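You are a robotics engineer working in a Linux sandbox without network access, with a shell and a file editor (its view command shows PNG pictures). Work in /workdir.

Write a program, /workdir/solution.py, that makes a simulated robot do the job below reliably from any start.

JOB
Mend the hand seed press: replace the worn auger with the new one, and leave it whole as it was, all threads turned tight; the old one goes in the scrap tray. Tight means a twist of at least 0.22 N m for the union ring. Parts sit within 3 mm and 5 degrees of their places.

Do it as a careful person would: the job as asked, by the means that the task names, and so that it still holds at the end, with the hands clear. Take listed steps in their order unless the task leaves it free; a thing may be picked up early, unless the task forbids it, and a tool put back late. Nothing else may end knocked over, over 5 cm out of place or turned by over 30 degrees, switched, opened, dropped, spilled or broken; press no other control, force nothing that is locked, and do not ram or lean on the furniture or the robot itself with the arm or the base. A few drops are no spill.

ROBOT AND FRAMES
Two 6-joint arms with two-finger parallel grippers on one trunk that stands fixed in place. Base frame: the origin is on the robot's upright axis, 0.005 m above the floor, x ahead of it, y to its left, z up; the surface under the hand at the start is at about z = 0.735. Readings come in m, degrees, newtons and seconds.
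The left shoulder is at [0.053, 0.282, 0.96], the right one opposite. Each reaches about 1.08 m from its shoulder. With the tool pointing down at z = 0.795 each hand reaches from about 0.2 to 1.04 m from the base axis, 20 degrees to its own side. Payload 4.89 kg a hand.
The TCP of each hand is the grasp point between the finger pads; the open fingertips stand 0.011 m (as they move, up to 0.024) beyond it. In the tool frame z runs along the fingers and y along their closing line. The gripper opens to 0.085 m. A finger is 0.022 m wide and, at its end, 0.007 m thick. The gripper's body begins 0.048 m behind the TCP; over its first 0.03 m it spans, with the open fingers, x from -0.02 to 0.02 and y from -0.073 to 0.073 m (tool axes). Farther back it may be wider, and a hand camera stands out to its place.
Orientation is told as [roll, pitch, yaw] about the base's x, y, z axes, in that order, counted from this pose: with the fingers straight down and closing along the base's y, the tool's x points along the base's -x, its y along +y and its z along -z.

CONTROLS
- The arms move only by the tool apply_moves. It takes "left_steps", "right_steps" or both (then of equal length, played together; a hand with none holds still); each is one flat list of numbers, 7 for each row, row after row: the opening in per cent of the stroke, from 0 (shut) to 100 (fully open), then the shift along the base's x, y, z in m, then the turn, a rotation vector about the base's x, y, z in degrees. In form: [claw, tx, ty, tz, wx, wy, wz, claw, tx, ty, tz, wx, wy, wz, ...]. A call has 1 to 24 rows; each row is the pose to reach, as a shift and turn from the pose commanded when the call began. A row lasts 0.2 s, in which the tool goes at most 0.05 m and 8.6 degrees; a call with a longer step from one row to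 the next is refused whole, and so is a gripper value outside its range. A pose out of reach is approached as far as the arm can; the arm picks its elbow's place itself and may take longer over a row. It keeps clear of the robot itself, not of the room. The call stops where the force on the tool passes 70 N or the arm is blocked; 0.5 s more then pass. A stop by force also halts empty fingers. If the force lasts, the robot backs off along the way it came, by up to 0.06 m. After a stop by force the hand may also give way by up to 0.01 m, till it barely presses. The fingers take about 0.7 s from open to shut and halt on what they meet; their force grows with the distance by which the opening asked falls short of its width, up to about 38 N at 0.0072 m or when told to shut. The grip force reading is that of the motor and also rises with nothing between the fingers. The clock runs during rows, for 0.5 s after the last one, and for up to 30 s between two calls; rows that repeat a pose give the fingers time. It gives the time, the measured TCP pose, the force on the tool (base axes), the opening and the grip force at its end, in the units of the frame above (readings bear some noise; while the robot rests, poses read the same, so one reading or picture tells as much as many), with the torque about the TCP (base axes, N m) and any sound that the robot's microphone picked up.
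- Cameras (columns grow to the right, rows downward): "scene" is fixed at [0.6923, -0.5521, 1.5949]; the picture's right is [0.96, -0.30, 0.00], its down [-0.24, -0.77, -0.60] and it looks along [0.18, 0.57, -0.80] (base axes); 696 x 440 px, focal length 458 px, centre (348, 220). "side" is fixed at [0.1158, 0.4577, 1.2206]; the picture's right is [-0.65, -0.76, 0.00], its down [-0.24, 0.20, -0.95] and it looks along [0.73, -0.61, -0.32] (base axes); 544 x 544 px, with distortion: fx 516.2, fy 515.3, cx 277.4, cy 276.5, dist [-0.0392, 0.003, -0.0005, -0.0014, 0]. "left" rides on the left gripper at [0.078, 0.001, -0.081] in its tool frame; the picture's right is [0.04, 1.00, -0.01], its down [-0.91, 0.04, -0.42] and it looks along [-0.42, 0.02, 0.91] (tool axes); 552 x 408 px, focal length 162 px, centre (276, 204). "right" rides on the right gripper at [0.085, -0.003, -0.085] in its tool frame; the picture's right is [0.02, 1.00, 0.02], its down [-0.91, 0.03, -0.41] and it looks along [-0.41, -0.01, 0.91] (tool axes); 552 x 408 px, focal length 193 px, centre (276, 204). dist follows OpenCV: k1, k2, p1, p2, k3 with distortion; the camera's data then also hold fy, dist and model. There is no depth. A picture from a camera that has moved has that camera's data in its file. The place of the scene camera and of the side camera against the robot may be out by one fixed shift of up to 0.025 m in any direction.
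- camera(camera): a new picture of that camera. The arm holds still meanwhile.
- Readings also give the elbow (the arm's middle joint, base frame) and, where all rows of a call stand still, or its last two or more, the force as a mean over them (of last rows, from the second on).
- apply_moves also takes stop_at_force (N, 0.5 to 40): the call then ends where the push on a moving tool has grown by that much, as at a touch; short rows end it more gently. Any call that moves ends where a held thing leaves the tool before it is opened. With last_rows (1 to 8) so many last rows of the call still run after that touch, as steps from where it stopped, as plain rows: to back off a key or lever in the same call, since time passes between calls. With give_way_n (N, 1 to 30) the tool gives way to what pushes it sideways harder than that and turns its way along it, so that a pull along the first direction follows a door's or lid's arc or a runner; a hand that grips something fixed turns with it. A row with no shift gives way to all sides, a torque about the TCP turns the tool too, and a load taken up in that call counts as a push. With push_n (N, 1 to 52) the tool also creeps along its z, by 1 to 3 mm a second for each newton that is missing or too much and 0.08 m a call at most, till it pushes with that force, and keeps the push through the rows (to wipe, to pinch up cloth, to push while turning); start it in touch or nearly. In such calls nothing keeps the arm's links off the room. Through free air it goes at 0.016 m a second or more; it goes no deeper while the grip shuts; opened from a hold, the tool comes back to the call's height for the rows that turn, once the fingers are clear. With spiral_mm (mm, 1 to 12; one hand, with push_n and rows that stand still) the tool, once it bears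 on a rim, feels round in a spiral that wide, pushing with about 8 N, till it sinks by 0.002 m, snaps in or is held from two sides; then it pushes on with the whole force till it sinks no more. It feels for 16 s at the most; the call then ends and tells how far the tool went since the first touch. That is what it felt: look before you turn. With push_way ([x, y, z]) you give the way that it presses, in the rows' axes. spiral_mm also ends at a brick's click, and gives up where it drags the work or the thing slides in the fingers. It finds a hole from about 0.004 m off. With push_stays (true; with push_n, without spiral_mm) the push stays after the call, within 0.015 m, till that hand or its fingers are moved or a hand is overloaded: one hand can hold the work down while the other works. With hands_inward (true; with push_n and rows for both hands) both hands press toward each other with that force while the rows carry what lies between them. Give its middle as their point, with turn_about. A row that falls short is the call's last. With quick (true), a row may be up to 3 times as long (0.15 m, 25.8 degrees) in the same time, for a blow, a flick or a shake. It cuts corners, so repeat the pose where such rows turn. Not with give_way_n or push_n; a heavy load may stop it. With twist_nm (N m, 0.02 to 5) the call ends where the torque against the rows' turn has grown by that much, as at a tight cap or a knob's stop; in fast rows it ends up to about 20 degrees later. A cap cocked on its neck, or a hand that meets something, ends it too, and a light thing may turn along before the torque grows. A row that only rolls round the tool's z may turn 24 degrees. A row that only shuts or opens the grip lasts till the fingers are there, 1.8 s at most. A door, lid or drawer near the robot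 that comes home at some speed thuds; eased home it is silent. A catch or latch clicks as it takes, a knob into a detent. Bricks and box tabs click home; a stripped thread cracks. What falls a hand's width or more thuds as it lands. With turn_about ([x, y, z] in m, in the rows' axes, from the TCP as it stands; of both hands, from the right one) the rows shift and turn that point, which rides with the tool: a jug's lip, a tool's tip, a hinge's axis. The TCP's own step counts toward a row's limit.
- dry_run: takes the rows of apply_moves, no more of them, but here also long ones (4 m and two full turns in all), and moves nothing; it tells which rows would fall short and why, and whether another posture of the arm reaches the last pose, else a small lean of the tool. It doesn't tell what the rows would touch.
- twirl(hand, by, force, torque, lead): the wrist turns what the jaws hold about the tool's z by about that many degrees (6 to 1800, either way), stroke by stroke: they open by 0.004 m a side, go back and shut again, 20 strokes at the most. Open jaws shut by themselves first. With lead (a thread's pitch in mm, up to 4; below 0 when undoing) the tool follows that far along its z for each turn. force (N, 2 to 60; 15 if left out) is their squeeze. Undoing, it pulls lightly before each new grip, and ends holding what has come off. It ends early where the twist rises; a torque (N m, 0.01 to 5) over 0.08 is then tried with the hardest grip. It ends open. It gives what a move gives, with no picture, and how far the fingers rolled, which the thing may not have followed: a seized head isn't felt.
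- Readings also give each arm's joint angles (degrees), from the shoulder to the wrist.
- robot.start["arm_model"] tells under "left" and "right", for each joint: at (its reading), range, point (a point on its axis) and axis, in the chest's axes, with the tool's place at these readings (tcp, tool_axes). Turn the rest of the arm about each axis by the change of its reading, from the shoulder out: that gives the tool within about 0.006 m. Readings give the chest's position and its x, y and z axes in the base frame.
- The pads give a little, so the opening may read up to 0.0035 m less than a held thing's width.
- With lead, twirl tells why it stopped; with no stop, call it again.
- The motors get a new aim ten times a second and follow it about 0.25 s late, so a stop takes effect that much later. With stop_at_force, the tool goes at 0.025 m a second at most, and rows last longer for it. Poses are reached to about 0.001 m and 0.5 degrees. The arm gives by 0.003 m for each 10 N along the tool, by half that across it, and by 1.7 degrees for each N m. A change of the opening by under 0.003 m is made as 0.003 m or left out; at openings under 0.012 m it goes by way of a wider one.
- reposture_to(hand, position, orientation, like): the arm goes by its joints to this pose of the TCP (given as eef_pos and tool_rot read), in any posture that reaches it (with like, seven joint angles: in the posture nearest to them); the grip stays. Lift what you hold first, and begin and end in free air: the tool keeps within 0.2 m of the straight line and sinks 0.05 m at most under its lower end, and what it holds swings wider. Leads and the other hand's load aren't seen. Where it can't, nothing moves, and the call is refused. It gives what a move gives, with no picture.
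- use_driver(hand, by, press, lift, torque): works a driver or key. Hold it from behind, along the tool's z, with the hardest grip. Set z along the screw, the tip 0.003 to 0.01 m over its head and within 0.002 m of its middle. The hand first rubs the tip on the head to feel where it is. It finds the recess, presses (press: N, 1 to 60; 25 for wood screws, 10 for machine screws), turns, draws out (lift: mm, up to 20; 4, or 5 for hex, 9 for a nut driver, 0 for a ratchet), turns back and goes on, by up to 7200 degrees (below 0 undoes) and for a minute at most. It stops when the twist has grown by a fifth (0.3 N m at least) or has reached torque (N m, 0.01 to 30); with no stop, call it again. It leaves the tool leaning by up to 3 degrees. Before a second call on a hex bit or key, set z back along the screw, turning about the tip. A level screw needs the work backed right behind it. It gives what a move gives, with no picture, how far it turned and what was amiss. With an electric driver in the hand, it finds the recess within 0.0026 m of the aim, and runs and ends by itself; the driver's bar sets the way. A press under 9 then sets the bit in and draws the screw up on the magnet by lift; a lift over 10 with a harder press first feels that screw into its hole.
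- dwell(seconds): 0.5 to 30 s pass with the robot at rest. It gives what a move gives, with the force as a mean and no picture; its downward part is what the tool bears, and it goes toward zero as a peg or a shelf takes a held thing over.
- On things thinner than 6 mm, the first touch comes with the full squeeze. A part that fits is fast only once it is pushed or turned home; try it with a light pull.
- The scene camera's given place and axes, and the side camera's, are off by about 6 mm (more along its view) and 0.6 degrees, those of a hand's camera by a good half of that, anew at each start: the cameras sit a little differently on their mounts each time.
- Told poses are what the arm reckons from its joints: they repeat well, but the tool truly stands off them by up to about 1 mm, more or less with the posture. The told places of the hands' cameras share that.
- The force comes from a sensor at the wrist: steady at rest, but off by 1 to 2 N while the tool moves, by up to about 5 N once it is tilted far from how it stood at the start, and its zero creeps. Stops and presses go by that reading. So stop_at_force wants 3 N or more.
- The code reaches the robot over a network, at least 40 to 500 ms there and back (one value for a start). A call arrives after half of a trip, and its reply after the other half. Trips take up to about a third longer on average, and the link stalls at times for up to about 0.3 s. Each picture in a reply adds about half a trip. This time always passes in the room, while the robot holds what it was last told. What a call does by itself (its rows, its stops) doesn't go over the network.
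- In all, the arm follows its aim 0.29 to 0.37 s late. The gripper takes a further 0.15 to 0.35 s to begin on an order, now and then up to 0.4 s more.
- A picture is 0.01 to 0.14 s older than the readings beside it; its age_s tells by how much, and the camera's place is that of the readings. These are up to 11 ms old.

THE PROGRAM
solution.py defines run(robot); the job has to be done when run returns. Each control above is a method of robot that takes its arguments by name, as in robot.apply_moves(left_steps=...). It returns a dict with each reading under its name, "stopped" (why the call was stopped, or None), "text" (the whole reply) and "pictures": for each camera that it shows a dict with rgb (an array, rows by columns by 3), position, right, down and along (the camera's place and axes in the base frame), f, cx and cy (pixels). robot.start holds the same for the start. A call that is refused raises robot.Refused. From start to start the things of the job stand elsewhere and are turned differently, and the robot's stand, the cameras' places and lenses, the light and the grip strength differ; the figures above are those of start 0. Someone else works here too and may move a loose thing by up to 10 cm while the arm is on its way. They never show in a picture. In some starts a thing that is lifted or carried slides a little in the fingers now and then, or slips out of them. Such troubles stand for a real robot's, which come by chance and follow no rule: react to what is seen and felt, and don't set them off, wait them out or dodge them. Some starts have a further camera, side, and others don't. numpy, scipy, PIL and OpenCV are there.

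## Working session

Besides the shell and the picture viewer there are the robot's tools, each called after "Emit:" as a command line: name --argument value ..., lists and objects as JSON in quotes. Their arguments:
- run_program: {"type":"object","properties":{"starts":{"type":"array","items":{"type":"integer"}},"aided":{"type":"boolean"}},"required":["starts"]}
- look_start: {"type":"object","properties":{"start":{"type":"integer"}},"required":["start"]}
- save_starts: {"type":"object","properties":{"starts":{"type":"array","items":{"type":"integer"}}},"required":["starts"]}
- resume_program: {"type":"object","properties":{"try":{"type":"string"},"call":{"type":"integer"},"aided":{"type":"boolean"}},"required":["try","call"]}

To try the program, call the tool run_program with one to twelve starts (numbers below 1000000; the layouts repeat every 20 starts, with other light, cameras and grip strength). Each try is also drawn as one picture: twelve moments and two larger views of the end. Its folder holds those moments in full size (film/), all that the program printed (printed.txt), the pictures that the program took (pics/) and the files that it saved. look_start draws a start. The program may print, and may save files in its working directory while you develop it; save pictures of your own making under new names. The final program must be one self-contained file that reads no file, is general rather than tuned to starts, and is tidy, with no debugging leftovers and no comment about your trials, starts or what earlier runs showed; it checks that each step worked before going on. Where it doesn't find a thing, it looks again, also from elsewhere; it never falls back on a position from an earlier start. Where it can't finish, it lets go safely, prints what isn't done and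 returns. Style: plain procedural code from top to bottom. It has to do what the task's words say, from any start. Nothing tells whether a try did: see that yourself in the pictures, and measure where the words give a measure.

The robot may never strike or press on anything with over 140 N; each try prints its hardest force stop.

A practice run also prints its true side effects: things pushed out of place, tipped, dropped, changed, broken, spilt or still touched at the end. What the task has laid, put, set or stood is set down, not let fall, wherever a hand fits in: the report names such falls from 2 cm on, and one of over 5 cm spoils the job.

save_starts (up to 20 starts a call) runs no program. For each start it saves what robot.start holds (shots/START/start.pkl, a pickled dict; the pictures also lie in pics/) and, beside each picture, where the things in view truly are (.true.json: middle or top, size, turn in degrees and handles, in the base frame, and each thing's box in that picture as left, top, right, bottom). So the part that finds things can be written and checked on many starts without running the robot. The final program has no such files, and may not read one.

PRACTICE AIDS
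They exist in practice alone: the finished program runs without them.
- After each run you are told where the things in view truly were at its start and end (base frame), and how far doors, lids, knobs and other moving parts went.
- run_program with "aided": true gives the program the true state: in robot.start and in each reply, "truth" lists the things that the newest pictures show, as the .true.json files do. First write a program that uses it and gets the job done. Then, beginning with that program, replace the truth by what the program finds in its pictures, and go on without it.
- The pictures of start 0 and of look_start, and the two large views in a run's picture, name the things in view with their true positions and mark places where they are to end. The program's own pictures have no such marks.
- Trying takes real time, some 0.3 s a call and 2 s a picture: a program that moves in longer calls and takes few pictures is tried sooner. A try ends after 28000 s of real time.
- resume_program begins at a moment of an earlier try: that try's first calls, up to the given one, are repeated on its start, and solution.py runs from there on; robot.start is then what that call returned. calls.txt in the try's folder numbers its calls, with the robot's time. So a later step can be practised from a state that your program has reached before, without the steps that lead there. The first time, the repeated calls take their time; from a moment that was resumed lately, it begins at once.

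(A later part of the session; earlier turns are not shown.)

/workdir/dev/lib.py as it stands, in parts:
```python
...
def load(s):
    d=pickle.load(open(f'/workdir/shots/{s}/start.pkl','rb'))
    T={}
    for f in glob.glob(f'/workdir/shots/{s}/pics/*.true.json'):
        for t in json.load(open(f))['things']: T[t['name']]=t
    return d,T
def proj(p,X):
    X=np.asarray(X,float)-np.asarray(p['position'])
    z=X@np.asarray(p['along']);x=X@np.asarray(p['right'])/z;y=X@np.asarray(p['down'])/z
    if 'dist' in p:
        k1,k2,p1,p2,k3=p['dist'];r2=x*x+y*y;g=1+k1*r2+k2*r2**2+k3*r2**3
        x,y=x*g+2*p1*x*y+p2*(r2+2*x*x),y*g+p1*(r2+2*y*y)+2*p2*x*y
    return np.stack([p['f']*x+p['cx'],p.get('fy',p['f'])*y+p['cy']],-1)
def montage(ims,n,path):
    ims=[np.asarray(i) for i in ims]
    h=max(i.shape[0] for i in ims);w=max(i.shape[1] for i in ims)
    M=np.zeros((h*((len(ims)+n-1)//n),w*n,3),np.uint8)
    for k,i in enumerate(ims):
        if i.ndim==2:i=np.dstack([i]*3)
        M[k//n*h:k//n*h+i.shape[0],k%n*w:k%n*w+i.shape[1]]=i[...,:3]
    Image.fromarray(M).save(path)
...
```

View /workdir/dev/a.png

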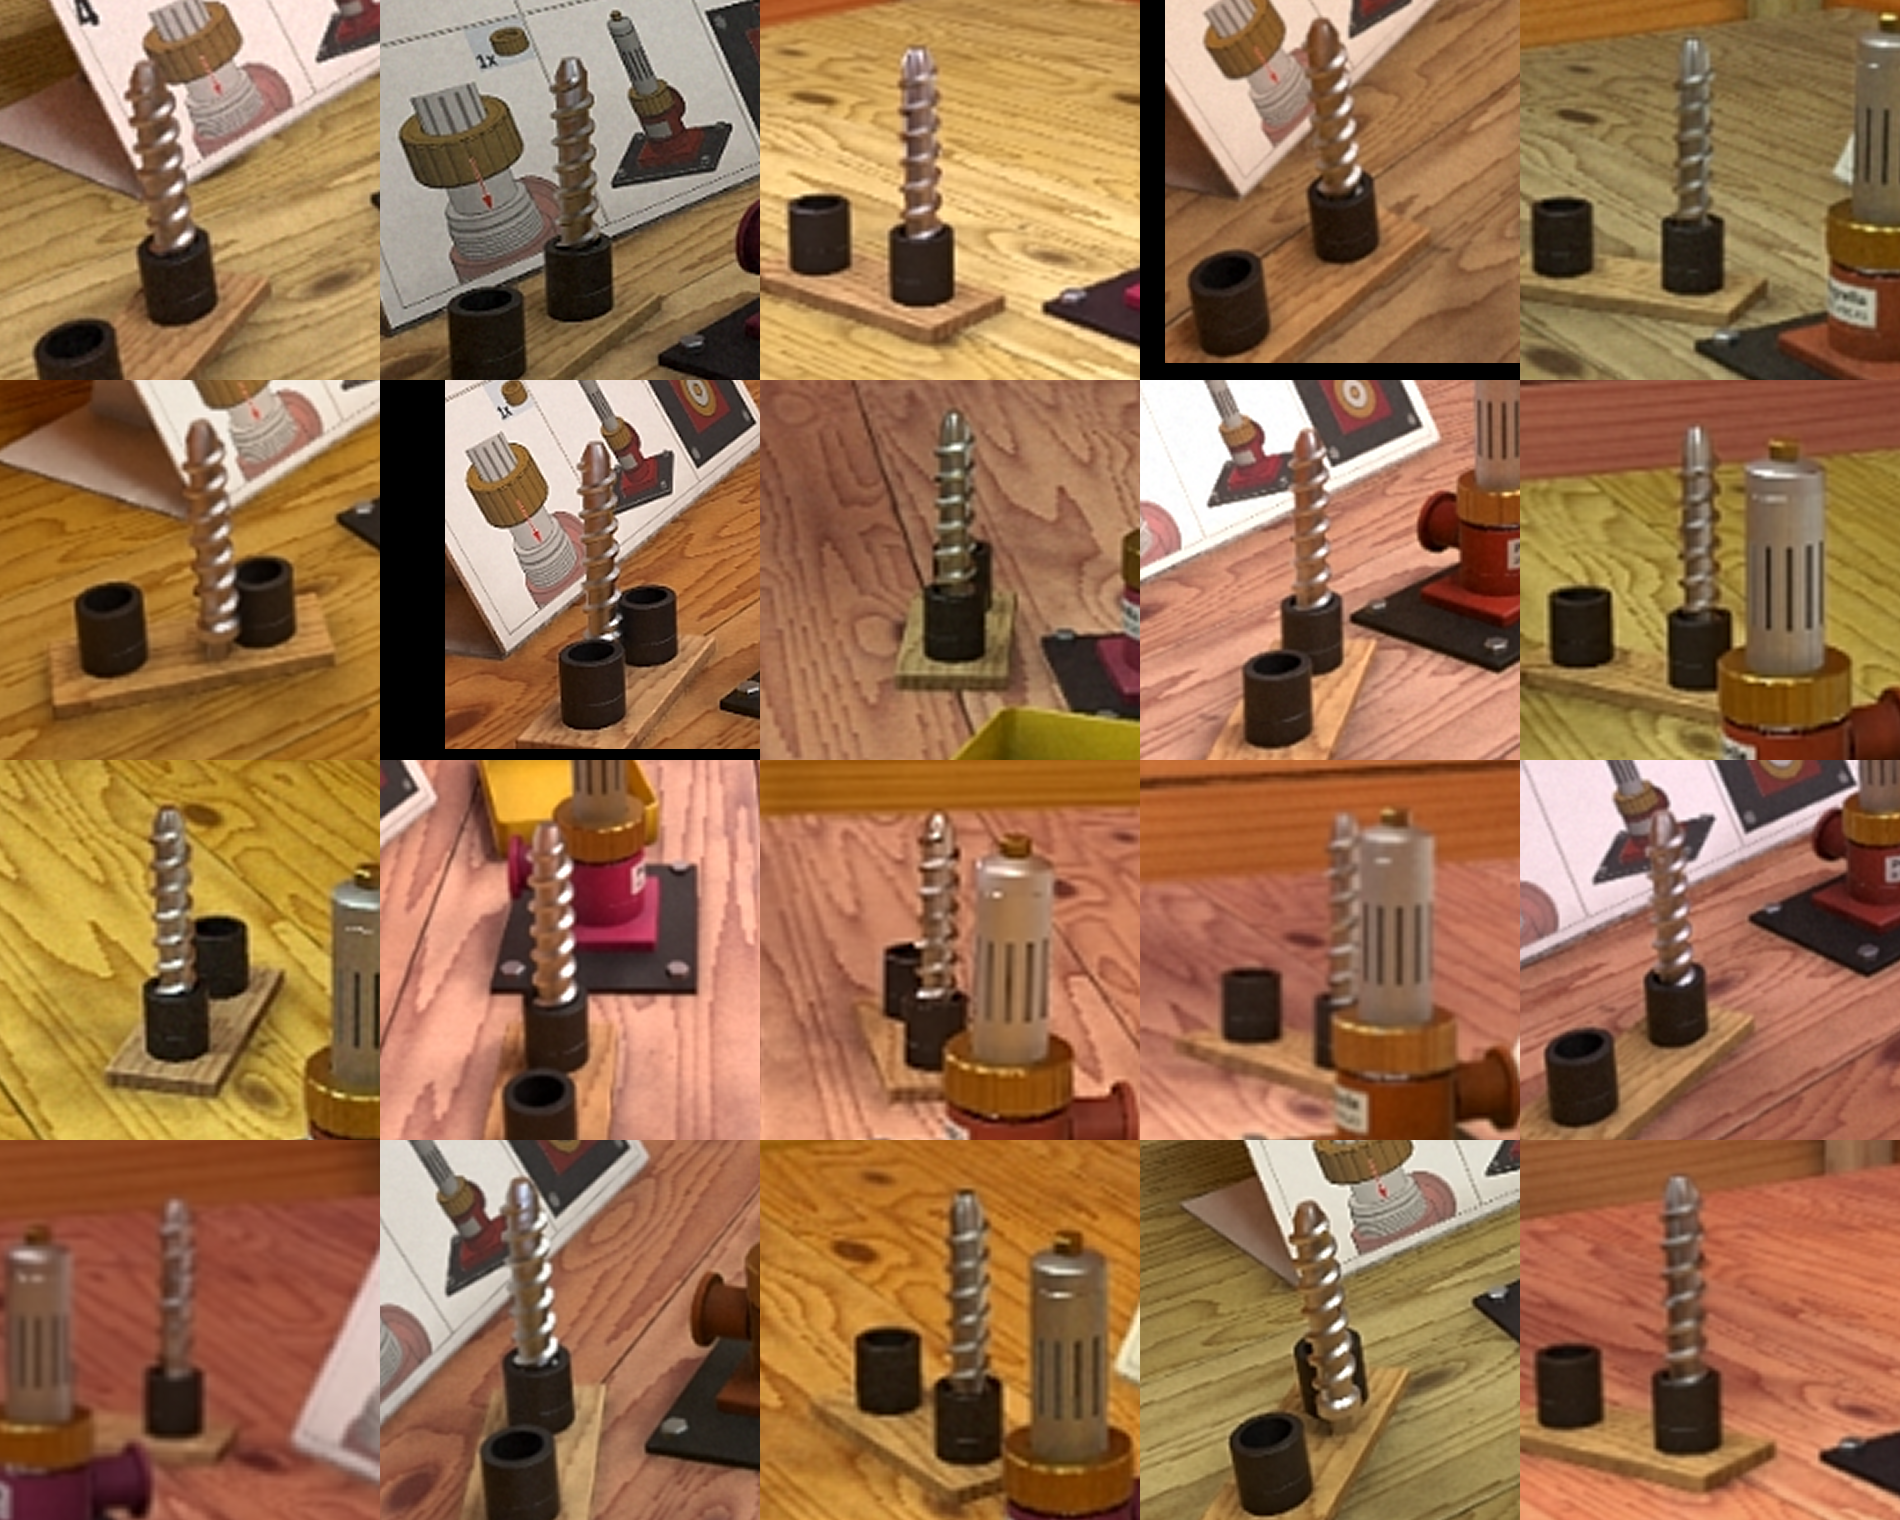

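View /workdir/dev/b.png

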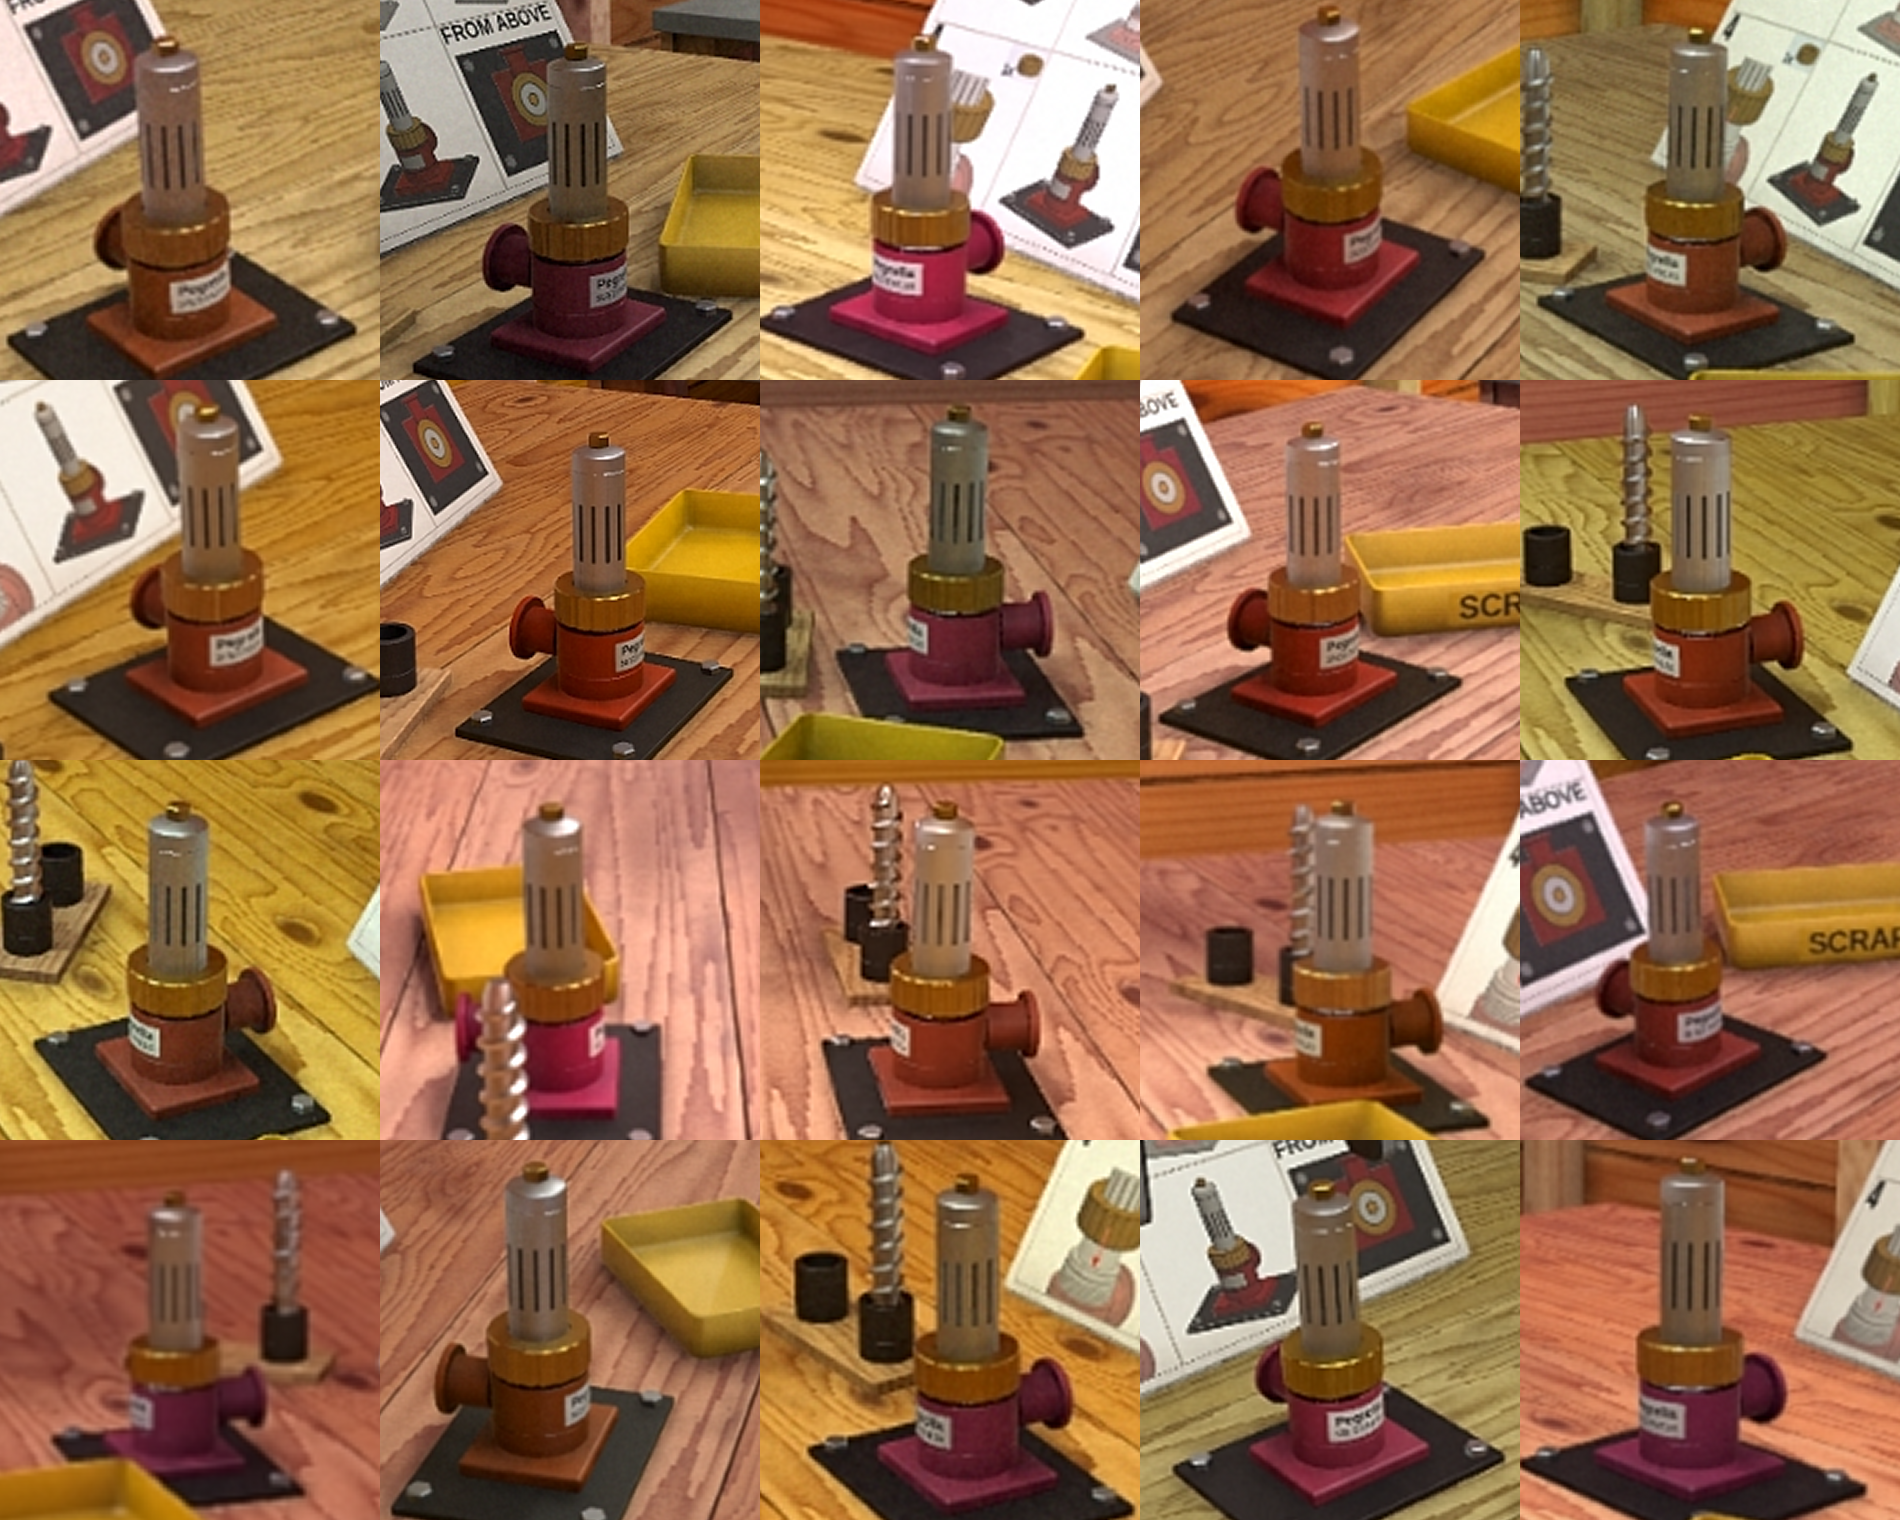

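```bash
cd /workdir && cat > dev/base.py <<'E'
import numpy as np, pickle, os, sys
from scipy.spatial.transform import Rotation as Rot
np.set_printoptions(precision=4,suppress=True,linewidth=160)
R0=np.diag([-1.,1.,-1.])
S={}
def note(r):
    for k,v in r.items():
        if k not in('pictures',): S[k]=v
    for t in (r.get('truth') or []): S['T'][t['name']]=t
    return r
def init(robot):
    S['robot']=robot;S['T']={};S['n']=0;note(robot.start)
    S['grip']={h:(100 if S[h+'_finger_force']<5 else 0) for h in('left','right')}
def pose(h):
    return np.array(S[h+'_eef_pos']),Rot.from_euler('xyz',S[h+'_tool_rot'],degrees=True).as_matrix()@R0
def ori(az,tilt,roll=0):
    return Rot.from_euler('ZYZ',[az,-tilt,roll],degrees=True).as_matrix()@R0
def show(h,tag=''):
    extra=[l for l in S['text'].split('\n') if not l.startswith(('left_','right_','chest','time'))]
    print(tag,'t',S['time'],h,S[h+'_eef_pos'],S[h+'_tool_rot'],'F',S[h+'_ft_force'],'M',S[h+'_wrist_torque'],'gap',S[h+'_finger_gap'],S[h+'_finger_force'],S['stopped'],extra)
def move(h,p=None,R=None,grip=None,step=.04,turn=8,hold=0,**kw):
    p0,Ra=pose(h)
    p=p0 if p is None else np.asarray(p,float); R=Ra if R is None else R
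    if grip is not None:S['grip'][h]=grip
    while True:
        p0,Ra=pose(h)
        d=p-p0;w=np.degrees(Rot.from_matrix(R@Ra.T).as_rotvec())
        n=max(1,int(np.ceil(max(np.linalg.norm(d)/step,np.linalg.norm(w)/turn))))
        rows=[[S['grip'][h],*(d*min(k,n)/n),*(w*min(k,n)/n)] for k in range(1,min(n+hold,24)+1)]
        r=note(S['robot'].apply_moves(**{h+'_steps':[float(x) for row in rows for x in row]},**kw))
        if n<=24 or r['stopped']:return r
def rel(h,d=(0,0,0),w=(0,0,0),n=1,grip=None,hold=0,**kw):
    if grip is not None:S['grip'][h]=grip
    d=np.array(d,float);w=np.array(w,float)
    rows=[[S['grip'][h],*(d*min(k,n)/n),*(w*min(k,n)/n)] for k in range(1,n+hold+1)]
    return note(S['robot'].apply_moves(**{h+'_steps':[float(x) for row in rows for x in row]},**kw))
def pic(c,tag=None):
    r=note(S['robot'].camera(camera=c));p=r['pictures'][c]
    S['n']+=1
    pickle.dump((p,{k:v for k,v in S.items() if k not in('robot','arm_model')}),open(f"x{S['n']:03d}_{tag or ''}_{c}.pkl",'wb'))
    return p
def truth(*names):
    for n in names:
        t=S['T'].get(n)
        print('   T',n,t and {k:v for k,v in t.items() if k not in('name','box')})
E
cat > dev/e1.py <<'E'
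def run(robot):
    init(robot)
    print(os.getcwd(), list(robot.start))
    print(robot.start['truth'])
    c=np.array(S['T']['union ring']['centre'])
    a=np.array(S['T']['new auger']['centre'])
    r=move('left',[a[0]-.10,a[1],.95],ori(0,50));print(r['text'],list(r),list(r['pictures']))
    r=move('left',[a[0]-.06,a[1],.83],ori(0,50));show('left');pic('left')
    move('left',[a[0]-.10,a[1],.95],ori(0,50))
    move('left',[.55,.2,1.0],ori(-90,65));show('left')
    move('right',[.6,-.1,.93],ori(0,0));show('right');pic('left');pic('side');pic('scene')
    move('right',[.6,-.1,.93],ori(90,0));show('right');pic('left')
    rel('right',grip=50);show('right');pic('left')
    rel('right',grip=0);show('right');pic('left');pic('right')
    rel('right',grip=100);show('right')
    move('left',[.5,.4,1.1],ori(0,0));show('left')
    move('right',[c[0]-.08,c[1],c[2]+.05],ori(0,50));show('right');pic('right');pic('side')
    move('right',[c[0]-.08,c[1],c[2]+.18],ori(0,40))
    move('right',[c[0]+.11,c[1]+.02,c[2]+.19],ori(0,20));show('right');pic('right')
    print(S['text'])
E
cat dev/base.py dev/e1.py > solution.py
```

```text
(no output)
```

Emit:
run_program --starts '[5]' --aided true

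```text
start 5: the program ran to its end; ended at 31 s after 24 calls; force stops 0; side effects: none; picture: runs/002_start5/film.png
truly, at the start (base frame, m): new auger middle [0.733, 0.172, 0.826], turned 38.0 degrees; press barrel middle [0.75, -0.039, 0.875], turned -94.0 degrees; union ring middle [0.75, -0.039, 0.821], turned -94.0 degrees; scrap top [0.66, -0.269, 0.751], turned -146.0 degrees; scrap tray middle [0.66, -0.269, 0.764], turned -146.0 degrees; auger holder middle [0.753, 0.178, 0.771], turned -117.0 degrees
truly, at the end (base frame, m): new auger middle [0.733, 0.172, 0.826], turned 38.0 degrees; press barrel middle [0.75, -0.039, 0.875], turned -94.0 degrees; union ring middle [0.75, -0.039, 0.821], turned -94.0 degrees; scrap top [0.66, -0.269, 0.751], turned -146.0 degrees; press leaflet middle [1.007, -0.08, 0.873], turned -75.0 degrees; auger holder middle [0.753, 0.178, 0.771], turned -117.0 degrees; scrap tray middle [0.66, -0.269, 0.764], turned -146.0 degrees
4141, 1.3801]
left joints allow a turn about the tool's z of: [180.0, -160.0]
chest position: [-0.0001, -0.0002, 0.9601]
chest axes: [[1.0, 0.0, 0.0], [0.0, 1.0, 0.0001], [0.0, -0.0001, 1.0]] ['stopped', 'text', 'time', 'left_eef_pos', 'left_tool_rot', 'left_ft_force', 'left_wrist_torque', 'left_finger_gap', 'left_finger_force', 'left_joint angles', 'left_elbow', 'right_eef_pos', 'right_tool_rot', 'right_ft_force', 'right_wrist_torque', 'right_finger_gap', 'right_finger_force', 'right_joint angles', 'right_elbow', "left joints allow a turn about the tool's z of", 'chest position', 'chest axes', 'truth', 'pictures'] []
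 t 3.6 left [0.6729, 0.1715, 0.8297] [-0.1, -50.0, 0.2] F [-0.5, -1.0, 1.6] M [0.02, 0.21, 0.09] gap 0.0853 0.0 None ["left joints allow a turn about the tool's z of: [180.0, -160.0]"]
 t 8.5 left [0.5497, 0.2, 1.0007] [0.5, -65.2, -90.2] F [-0.6, -2.3, 0.2] M [0.21, -0.05, 0.1] gap 0.0853 0.1 None ["left joints allow a turn about the tool's z of: [50.0, -300.0]"]
 t 10.8 right [0.6001, -0.0992, 0.9297] [-0.1, 0.1, -0.1] F [-0.3, 0.0, -0.4] M [0.0, -0.05, -0.01] gap 0.0853 0.1 None ["right joints allow a turn about the tool's z of: [150.0, -190.0]"]
 t 14.4 right [0.6, -0.1004, 0.9301] [0.2, -0.1, 90.2] F [-0.3, 0.5, -0.3] M [-0.07, -0.02, -0.01] gap 0.0853 0.0 None ["right joints allow a turn about the tool's z of: [240.0, -100.0]"]
 t 16.1 right [0.6, -0.1004, 0.9301] [0.2, -0.1, 90.1] F [-0.4, 0.6, -0.3] M [-0.08, -0.05, -0.01] gap 0.0429 0.0 None ["right joints allow a turn about the tool's z of: [240.0, -100.0]"]
 t 17.8 right [0.6, -0.1004, 0.9301] [0.2, -0.1, 90.1] F [-0.4, 0.6, -0.3] M [-0.09, -0.04, -0.01] gap 0.0 17.4 None ["right joints allow a turn about the tool's z of: [240.0, -100.0]"]
 t 20.0 right [0.6, -0.1004, 0.9301] [0.2, -0.1, 90.1] F [-0.3, 0.5, 0.0] M [-0.08, -0.02, -0.01] gap 0.0848 0.0 None ["right joints allow a turn about the tool's z of: [240.0, -100.0]"]
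 t 23.6 left [0.5005, 0.4004, 1.0998] [-0.1, 0.0, -0.1] F [0.1, 0.1, 0.6] M [0.0, -0.01, 0.02] gap 0.0853 0.0 None ["left joints allow a turn about the tool's z of: [160.0, -190.0]"]
 t 26.9 right [0.6701, -0.0389, 0.8717] [0.0, -49.9, 0.1] F [-0.4, 1.3, 0.4] M [-0.12, 0.01, -0.16] gap 0.0848 0.0 None ["right joints allow a turn about the tool's z of: [150.0, -190.0]"]
 t 30.5 right [0.8601, -0.0182, 1.0116] [0.2, -20.1, -0.2] F [-0.4, 0.8, 0.2] M [-0.11, -0.04, -0.05] gap 0.0848 0.0 None ["right joints allow a turn about the tool's z of: [150.0, -190.0]"]
taken
```

```bash
cd /workdir && ls -R runs/002_start5 | head -60; head -c 3000 runs/002_start5/printed.txt; cat runs/002_start5/calls.txt | cut -c1-200 | head
```

```text
runs/002_start5:
calls.txt
film
film.png
pics
printed.txt
solution.py
x001__left.pkl
x002__left.pkl
x003__side.pkl
x004__scene.pkl
x005__left.pkl
x006__left.pkl
x007__left.pkl
x008__right.pkl
x009__right.pkl
x010__side.pkl
x011__right.pkl

runs/002_start5/film:
00_0s.png
01_5s.png
02_5s.png
03_11s.png
04_11s.png
05_11s.png
06_18s.png
07_18s.png
08_24s.png
09_29s.png
10_29s.png
11_31s.png

runs/002_start5/pics:
000_left.json
000_left.png
000_right.json
000_right.png
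000_scene.json
000_scene.png
000_side.json
000_side.png
003_left.json
003_left.png
009_left.json
009_left.png
010_side.json
010_side.png
011_scene.json
011_scene.png
013_left.json
013_left.png
015_left.json
015_left.png
018_left.json
018_left.png
019_right.json
019_right.png
024_right.json
024_right.png
/workdir/runs/002_start5 ['stopped', 'text', 'time', 'left_eef_pos', 'left_tool_rot', 'left_ft_force', 'left_wrist_torque', 'left_finger_gap', 'left_finger_force', 'left_joint angles', 'left_elbow', 'right_eef_pos', 'right_tool_rot', 'right_ft_force', 'right_wrist_torque', 'right_finger_gap', 'right_finger_force', 'right_joint angles', 'right_elbow', 'chest position', 'chest axes', 'truth', 'pictures', 'arm_model']
[{'name': 'new auger', 'centre': [0.733, 0.172, 0.826], 'size': [0.023, 0.023, 0.137], 'yaw': 38.0, 'tilt': 0, 'foot_top_z': [0.757, 0.894]}, {'name': 'press barrel', 'centre': [0.75, -0.039, 0.875], 'size': [0.044, 0.044, 0.108], 'yaw': -94.0, 'tilt': 0, 'foot_top_z': [0.821, 0.929]}, {'name': 'union ring', 'centre': [0.75, -0.039, 0.821], 'size': [0.059, 0.059, 0.022], 'yaw': -94.0, 'tilt': 0, 'foot_top_z': [0.81, 0.832]}, {'name': 'scrap', 'top': [0.66, -0.269, 0.751], 'size': [0.178, 0.107], 'yaw': -146.0}, {'name': 'scrap tray', 'centre': [0.66, -0.269, 0.764], 'size': [0.184, 0.112, 0.034], 'yaw': -146.0, 'tilt': 0, 'foot_top_z': [0.747, 0.781]}, {'name': 'auger holder', 'centre': [0.753, 0.178, 0.771], 'size': [0.144, 0.062, 0.047], 'yaw': -117.0, 'tilt': 0, 'foot_top_z': [0.747, 0.794]}]
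time: 2.1
left_eef_pos: [0.6331, 0.1725, 0.9502]
left_tool_rot: [-0.1, -49.9, 0.1]
left_ft_force: [0.4, -0.9, 1.7]
left_wrist_torque: [-0.01, 0.27, 0.06]
left_finger_gap: 0.0853
left_finger_force: 0.1
left_joint angles: [15.6, 21.4, 0.0, 124.6, 194.8, 101.9, 10.3]
left_elbow: [0.2069, 0.3719, 1.3561]
right_eef_pos: [0.4852, -0.2797, 1.1307]
right_tool_rot: [0.0, 0.0, -0.1]
right_ft_force: [-0.1, 0.2, 0.6]
right_wrist_torque: [-0.04, 0.0, -0.01]
right_finger_gap: 0.0853
right_finger_force: 0.1
right_joint angles: [0.8, -8.8, 0.0, 99.8, 91.1, 90.0, 0.9]
right_elbow: [-0.005, -0.4141, 1.3801]
left joints allow a turn about the tool's z of: [180.0, -160.0]
chest position: [-0.0001, -0.0002, 0.9601]
chest axes: [[1.0, 0.0, 0.0], [0.0, 1.0, 0.0001], [0.0, -0.0001, 1.0]] ['stopped', 'text', 'time', 'left_eef_pos', 'left_tool_rot', 'left_ft_force', 'left_wrist_torque', 'left_finger_gap', 'left_finger_force', 'left_joint angles', 'left_elbow', 'right_eef_pos', 'right_tool_rot', 'right_ft_force', 'right_wrist_torque', 'right_finger_gap', 'right_finger_force', 'right_joint angles', 'right_elbow', "left joints allow a turn about the tool's z of", 'chest position', 'chest axes', 'truth', 'pictures'] []
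 t 3.6 left [0.6729, 0.1715, 0.8297] [-0.1, -50.0, 0.2] F [-0.5, -1.0, 1.6] M [0.02, 0.21, 0.09] gap 0.0853 0.0 None ["left joints allow a turn about the tool's z of: [180.0, -160.0]"]
 t 8.5 left [0.5497, 0.2, 1.0007] [0.5, -65.2, -90.2] F [-0.6, -2.3, 0.2] M [0.21, -0.05, 0.1] gap 0.0853 0.1 None ["left joints allow a turn about the tool's z of: [50.0, -300.0]"]
 t 10.8 right [0.6001, -0.0992, 0.9297] [-0.1, 0.1, -0.1] F [-0.3, 0.0, -0.4] M [0.0, -0.05, -0.01] gap 0.0853 0.1 None ["right joints allow a turn about the tool's z of: [150.0, -190.0]"]
 t 14.4 r1 2.1 s apply_moves
2 3.6 s apply_moves
3 3.7 s camera
4 5.3 s apply_moves
5 8.5 s apply_moves
6 10.8 s apply_moves
7 10.9 s camera
8 11.1 s camera
9 11.3 s camera
10 14.4 s apply_moves
```

```bash
cd /workdir && cat > dev/mx.py <<'E'
from lib import *
import sys
# usage: mx.py out ncols scale files...
out,n,sc=sys.argv[1],int(sys.argv[2]),float(sys.argv[3])
ims=[]
for f in sys.argv[4:]:
    p=pickle.load(open(f,'rb'))[0]
    im=cv2.resize(p['rgb'],None,fx=sc,fy=sc,interpolation=cv2.INTER_CUBIC)
    cv2.putText(im,f.split('/')[-1],(4,14),0,.5,(0,255,255),1)
    ims.append(im)
montage(ims,n,out)
E
python3 dev/mx.py dev/a.png 3 1.15 runs/002_start5/x00[1235679]* runs/002_start5/x01*
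```

```text
(no output)
```

View /workdir/dev/a.png

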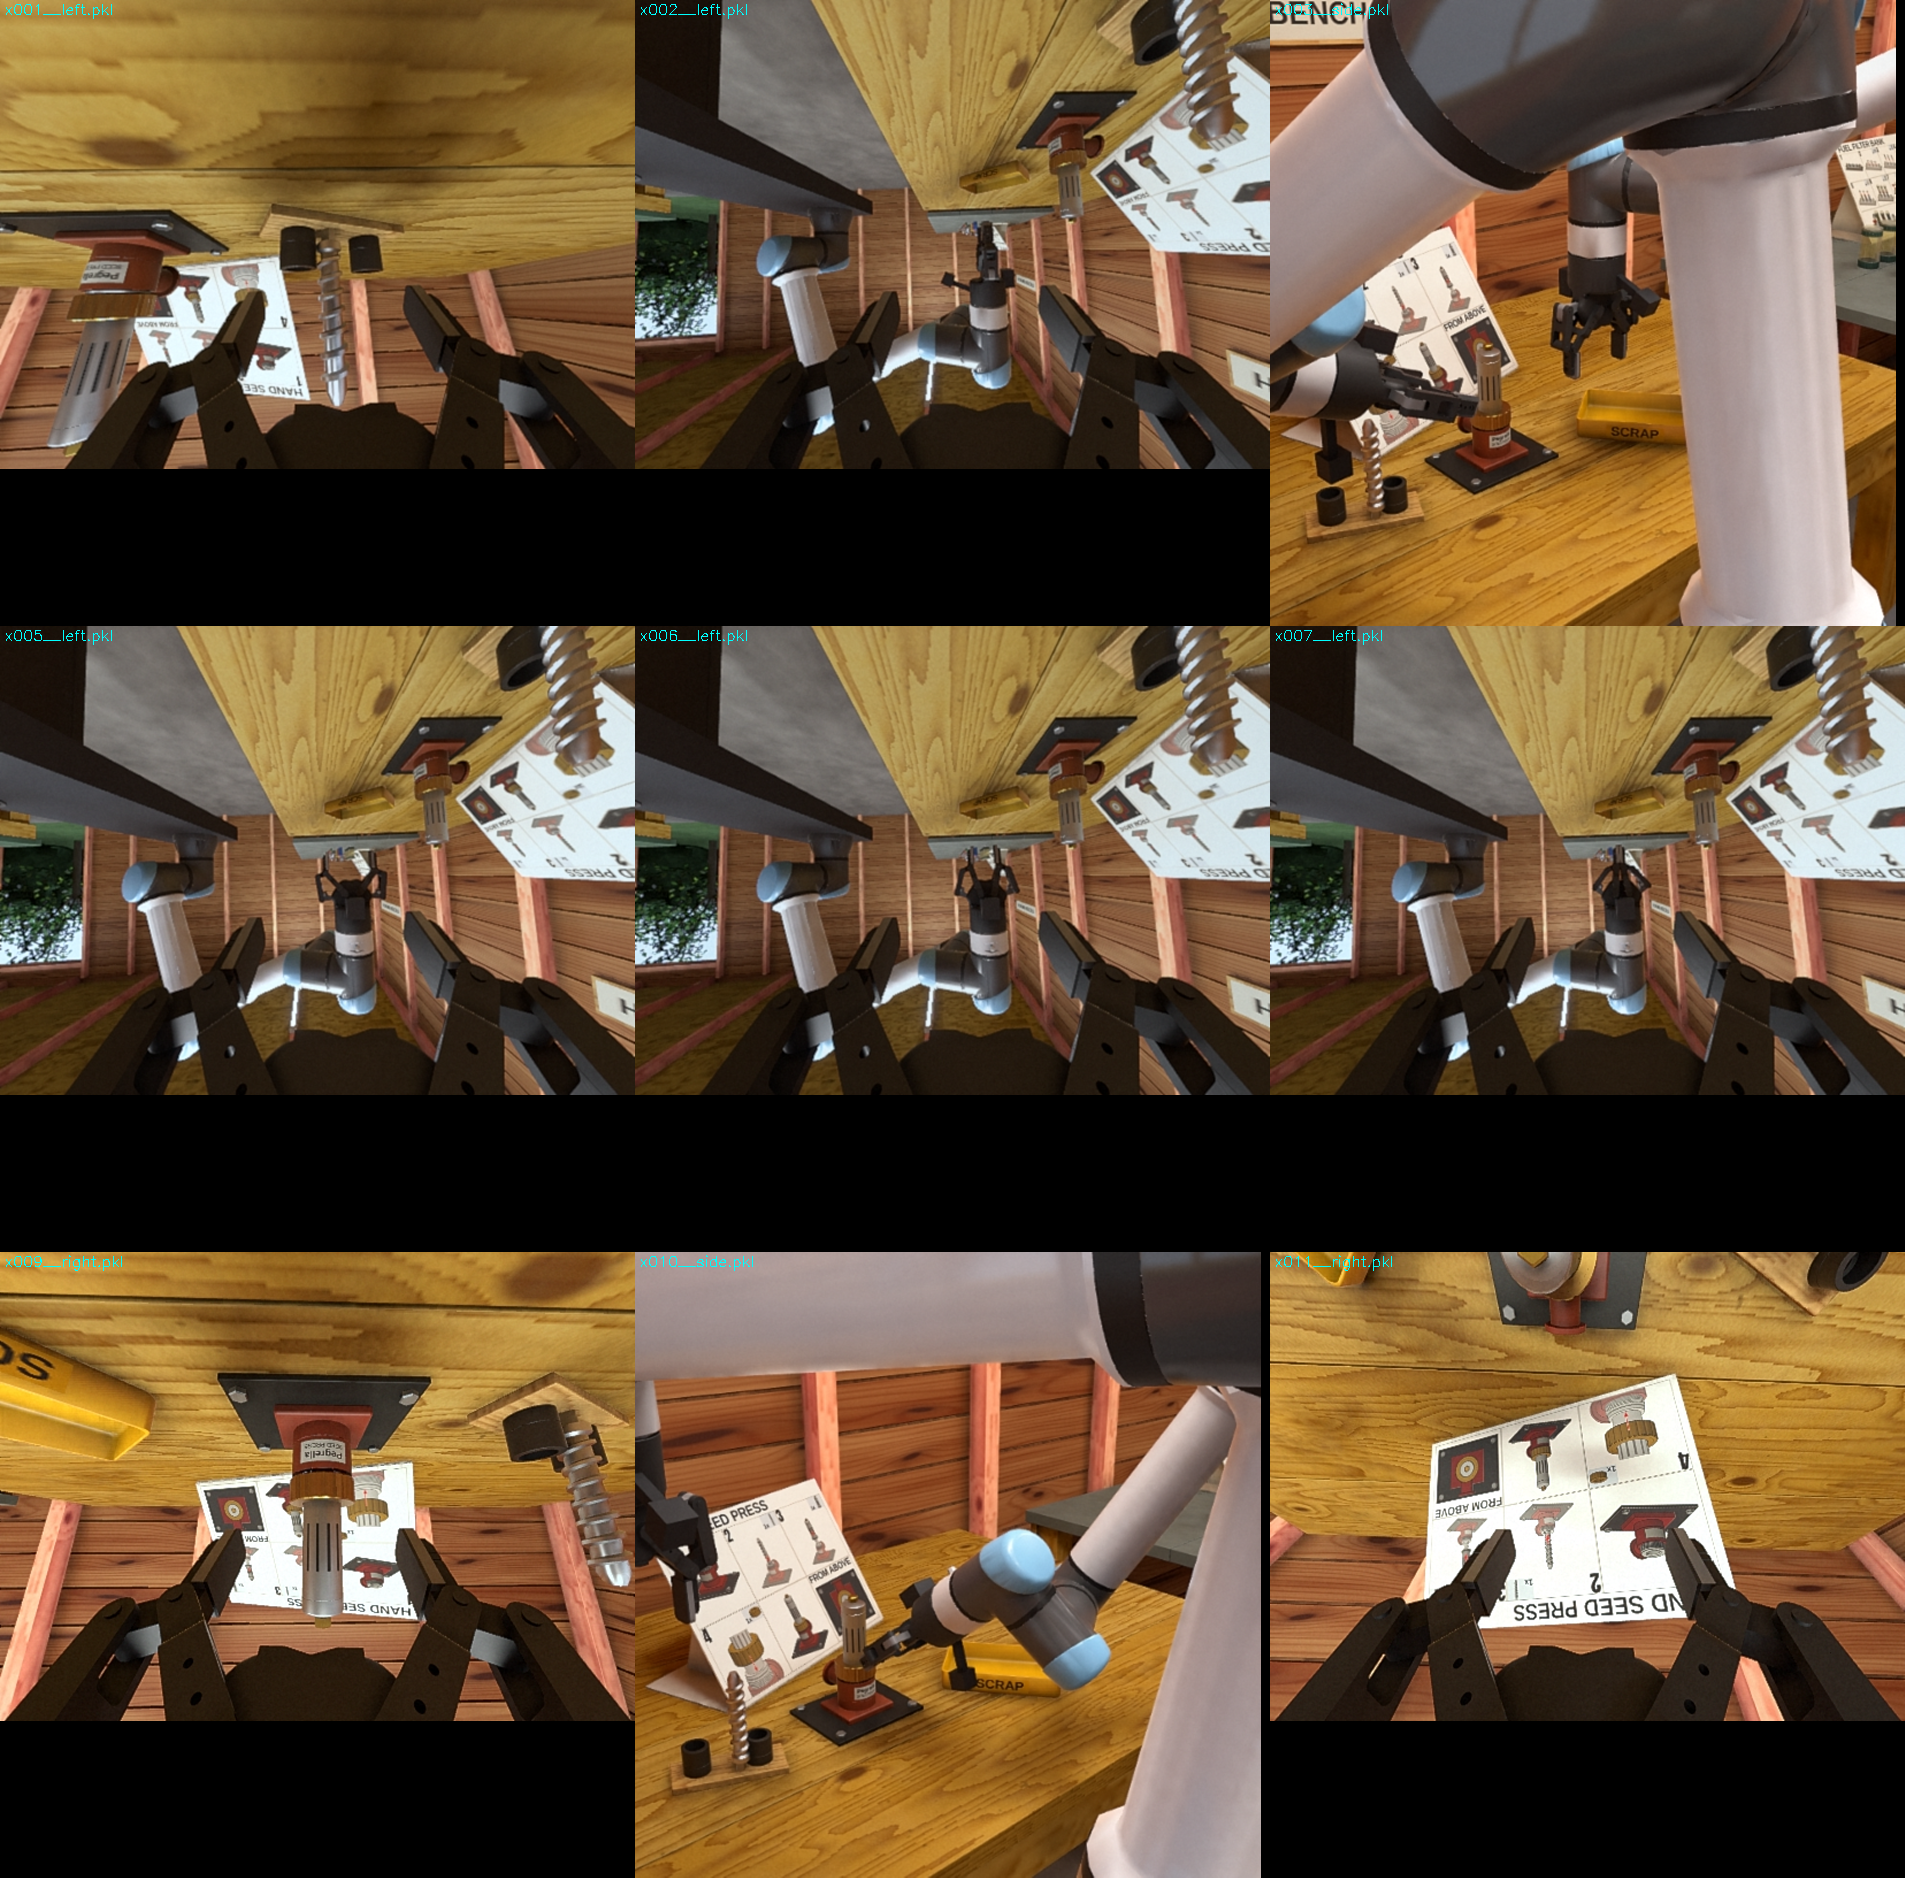

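```bash
cd /workdir && cat >> dev/lib.py <<'E'
def plane(p,O,U,V,ur,vr,res,grid=None):
    us=np.arange(ur[0],ur[1],res);vs=np.arange(vr[1],vr[0],-res)
    X=np.asarray(O)+us[None,:,None]*np.asarray(U,float)+vs[:,None,None]*np.asarray(V,float)
    uv=(proj(p,X)-0.5).astype(np.float32)
    im=cv2.remap(p['rgb'],uv[...,0],uv[...,1],cv2.INTER_CUBIC)
    if grid:
        o=im.copy()
        for g in np.arange(np.ceil(ur[0]/grid),ur[1]/grid):
            x=int(round((g*grid-ur[0])/res));cv2.line(o,(x,0),(x,9999),(0,255,255),1)
        for g in np.arange(np.ceil(vr[0]/grid),vr[1]/grid):
            y=int(round((vr[1]-g*grid)/res));cv2.line(o,(0,y),(9999,y),(0,255,255),1)
        im=cv2.addWeighted(im,.75,o,.25,0)
        for g in np.arange(np.ceil(ur[0]/grid),ur[1]/grid):
            x=int(round((g*grid-ur[0])/res));cv2.putText(im,'%d'%round(g*grid*1000),(x-8,10),0,.35,(255,255,255))
        for g in np.arange(np.ceil(vr[0]/grid),vr[1]/grid):
            y=int(round((vr[1]-g*grid)/res));cv2.putText(im,'%d'%round(g*grid*1000),(0,y+3),0,.35,(255,255,255))
    return im
def facing(p,O,ur,vr,res,grid=None):
    d=np.asarray(O)-p['position'];d[2]=0;d/=np.linalg.norm(d)
    return plane(p,O,[d[1],-d[0],0],[0,0,1],ur,vr,res,grid)
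def X(run,n):
    return pickle.load(open(glob.glob(f'/workdir/runs/{run:03d}_*/x{n:03d}_*')[0],'rb'))
E
cat > dev/t2.py <<'E'
from lib import *
p,S=X(2,2)
a=plane(p,S['right_eef_pos'],[1,0,0],[0,0,1],(-.16,.12),(-.04,.32),.0005,.02)
p,S=X(2,5)
b=plane(p,S['right_eef_pos'],[1,0,0],[0,0,1],(-.14,.14),(-.04,.32),.0005,.02)
d,T=load(12)
c=plane(d['pictures']['side'],d['left_eef_pos'],[1,0,0],[0,0,1],(-.16,.12),(-.04,.32),.0005,.02)
montage([a,b,c],3,'/workdir/dev/a.png')
d,T=load(1);a=cv2.resize(d['pictures']['side']['rgb'][205:470,0:250],None,fx=3,fy=3,interpolation=cv2.INTER_CUBIC)
d,T=load(4);b=cv2.resize(d['pictures']['scene']['rgb'][85:395,40:350],None,fx=2.6,fy=2.6,interpolation=cv2.INTER_CUBIC)
montage([a,b],2,'/workdir/dev/b.png')
E
python3 dev/t2.py
```

```text
(no output)
```

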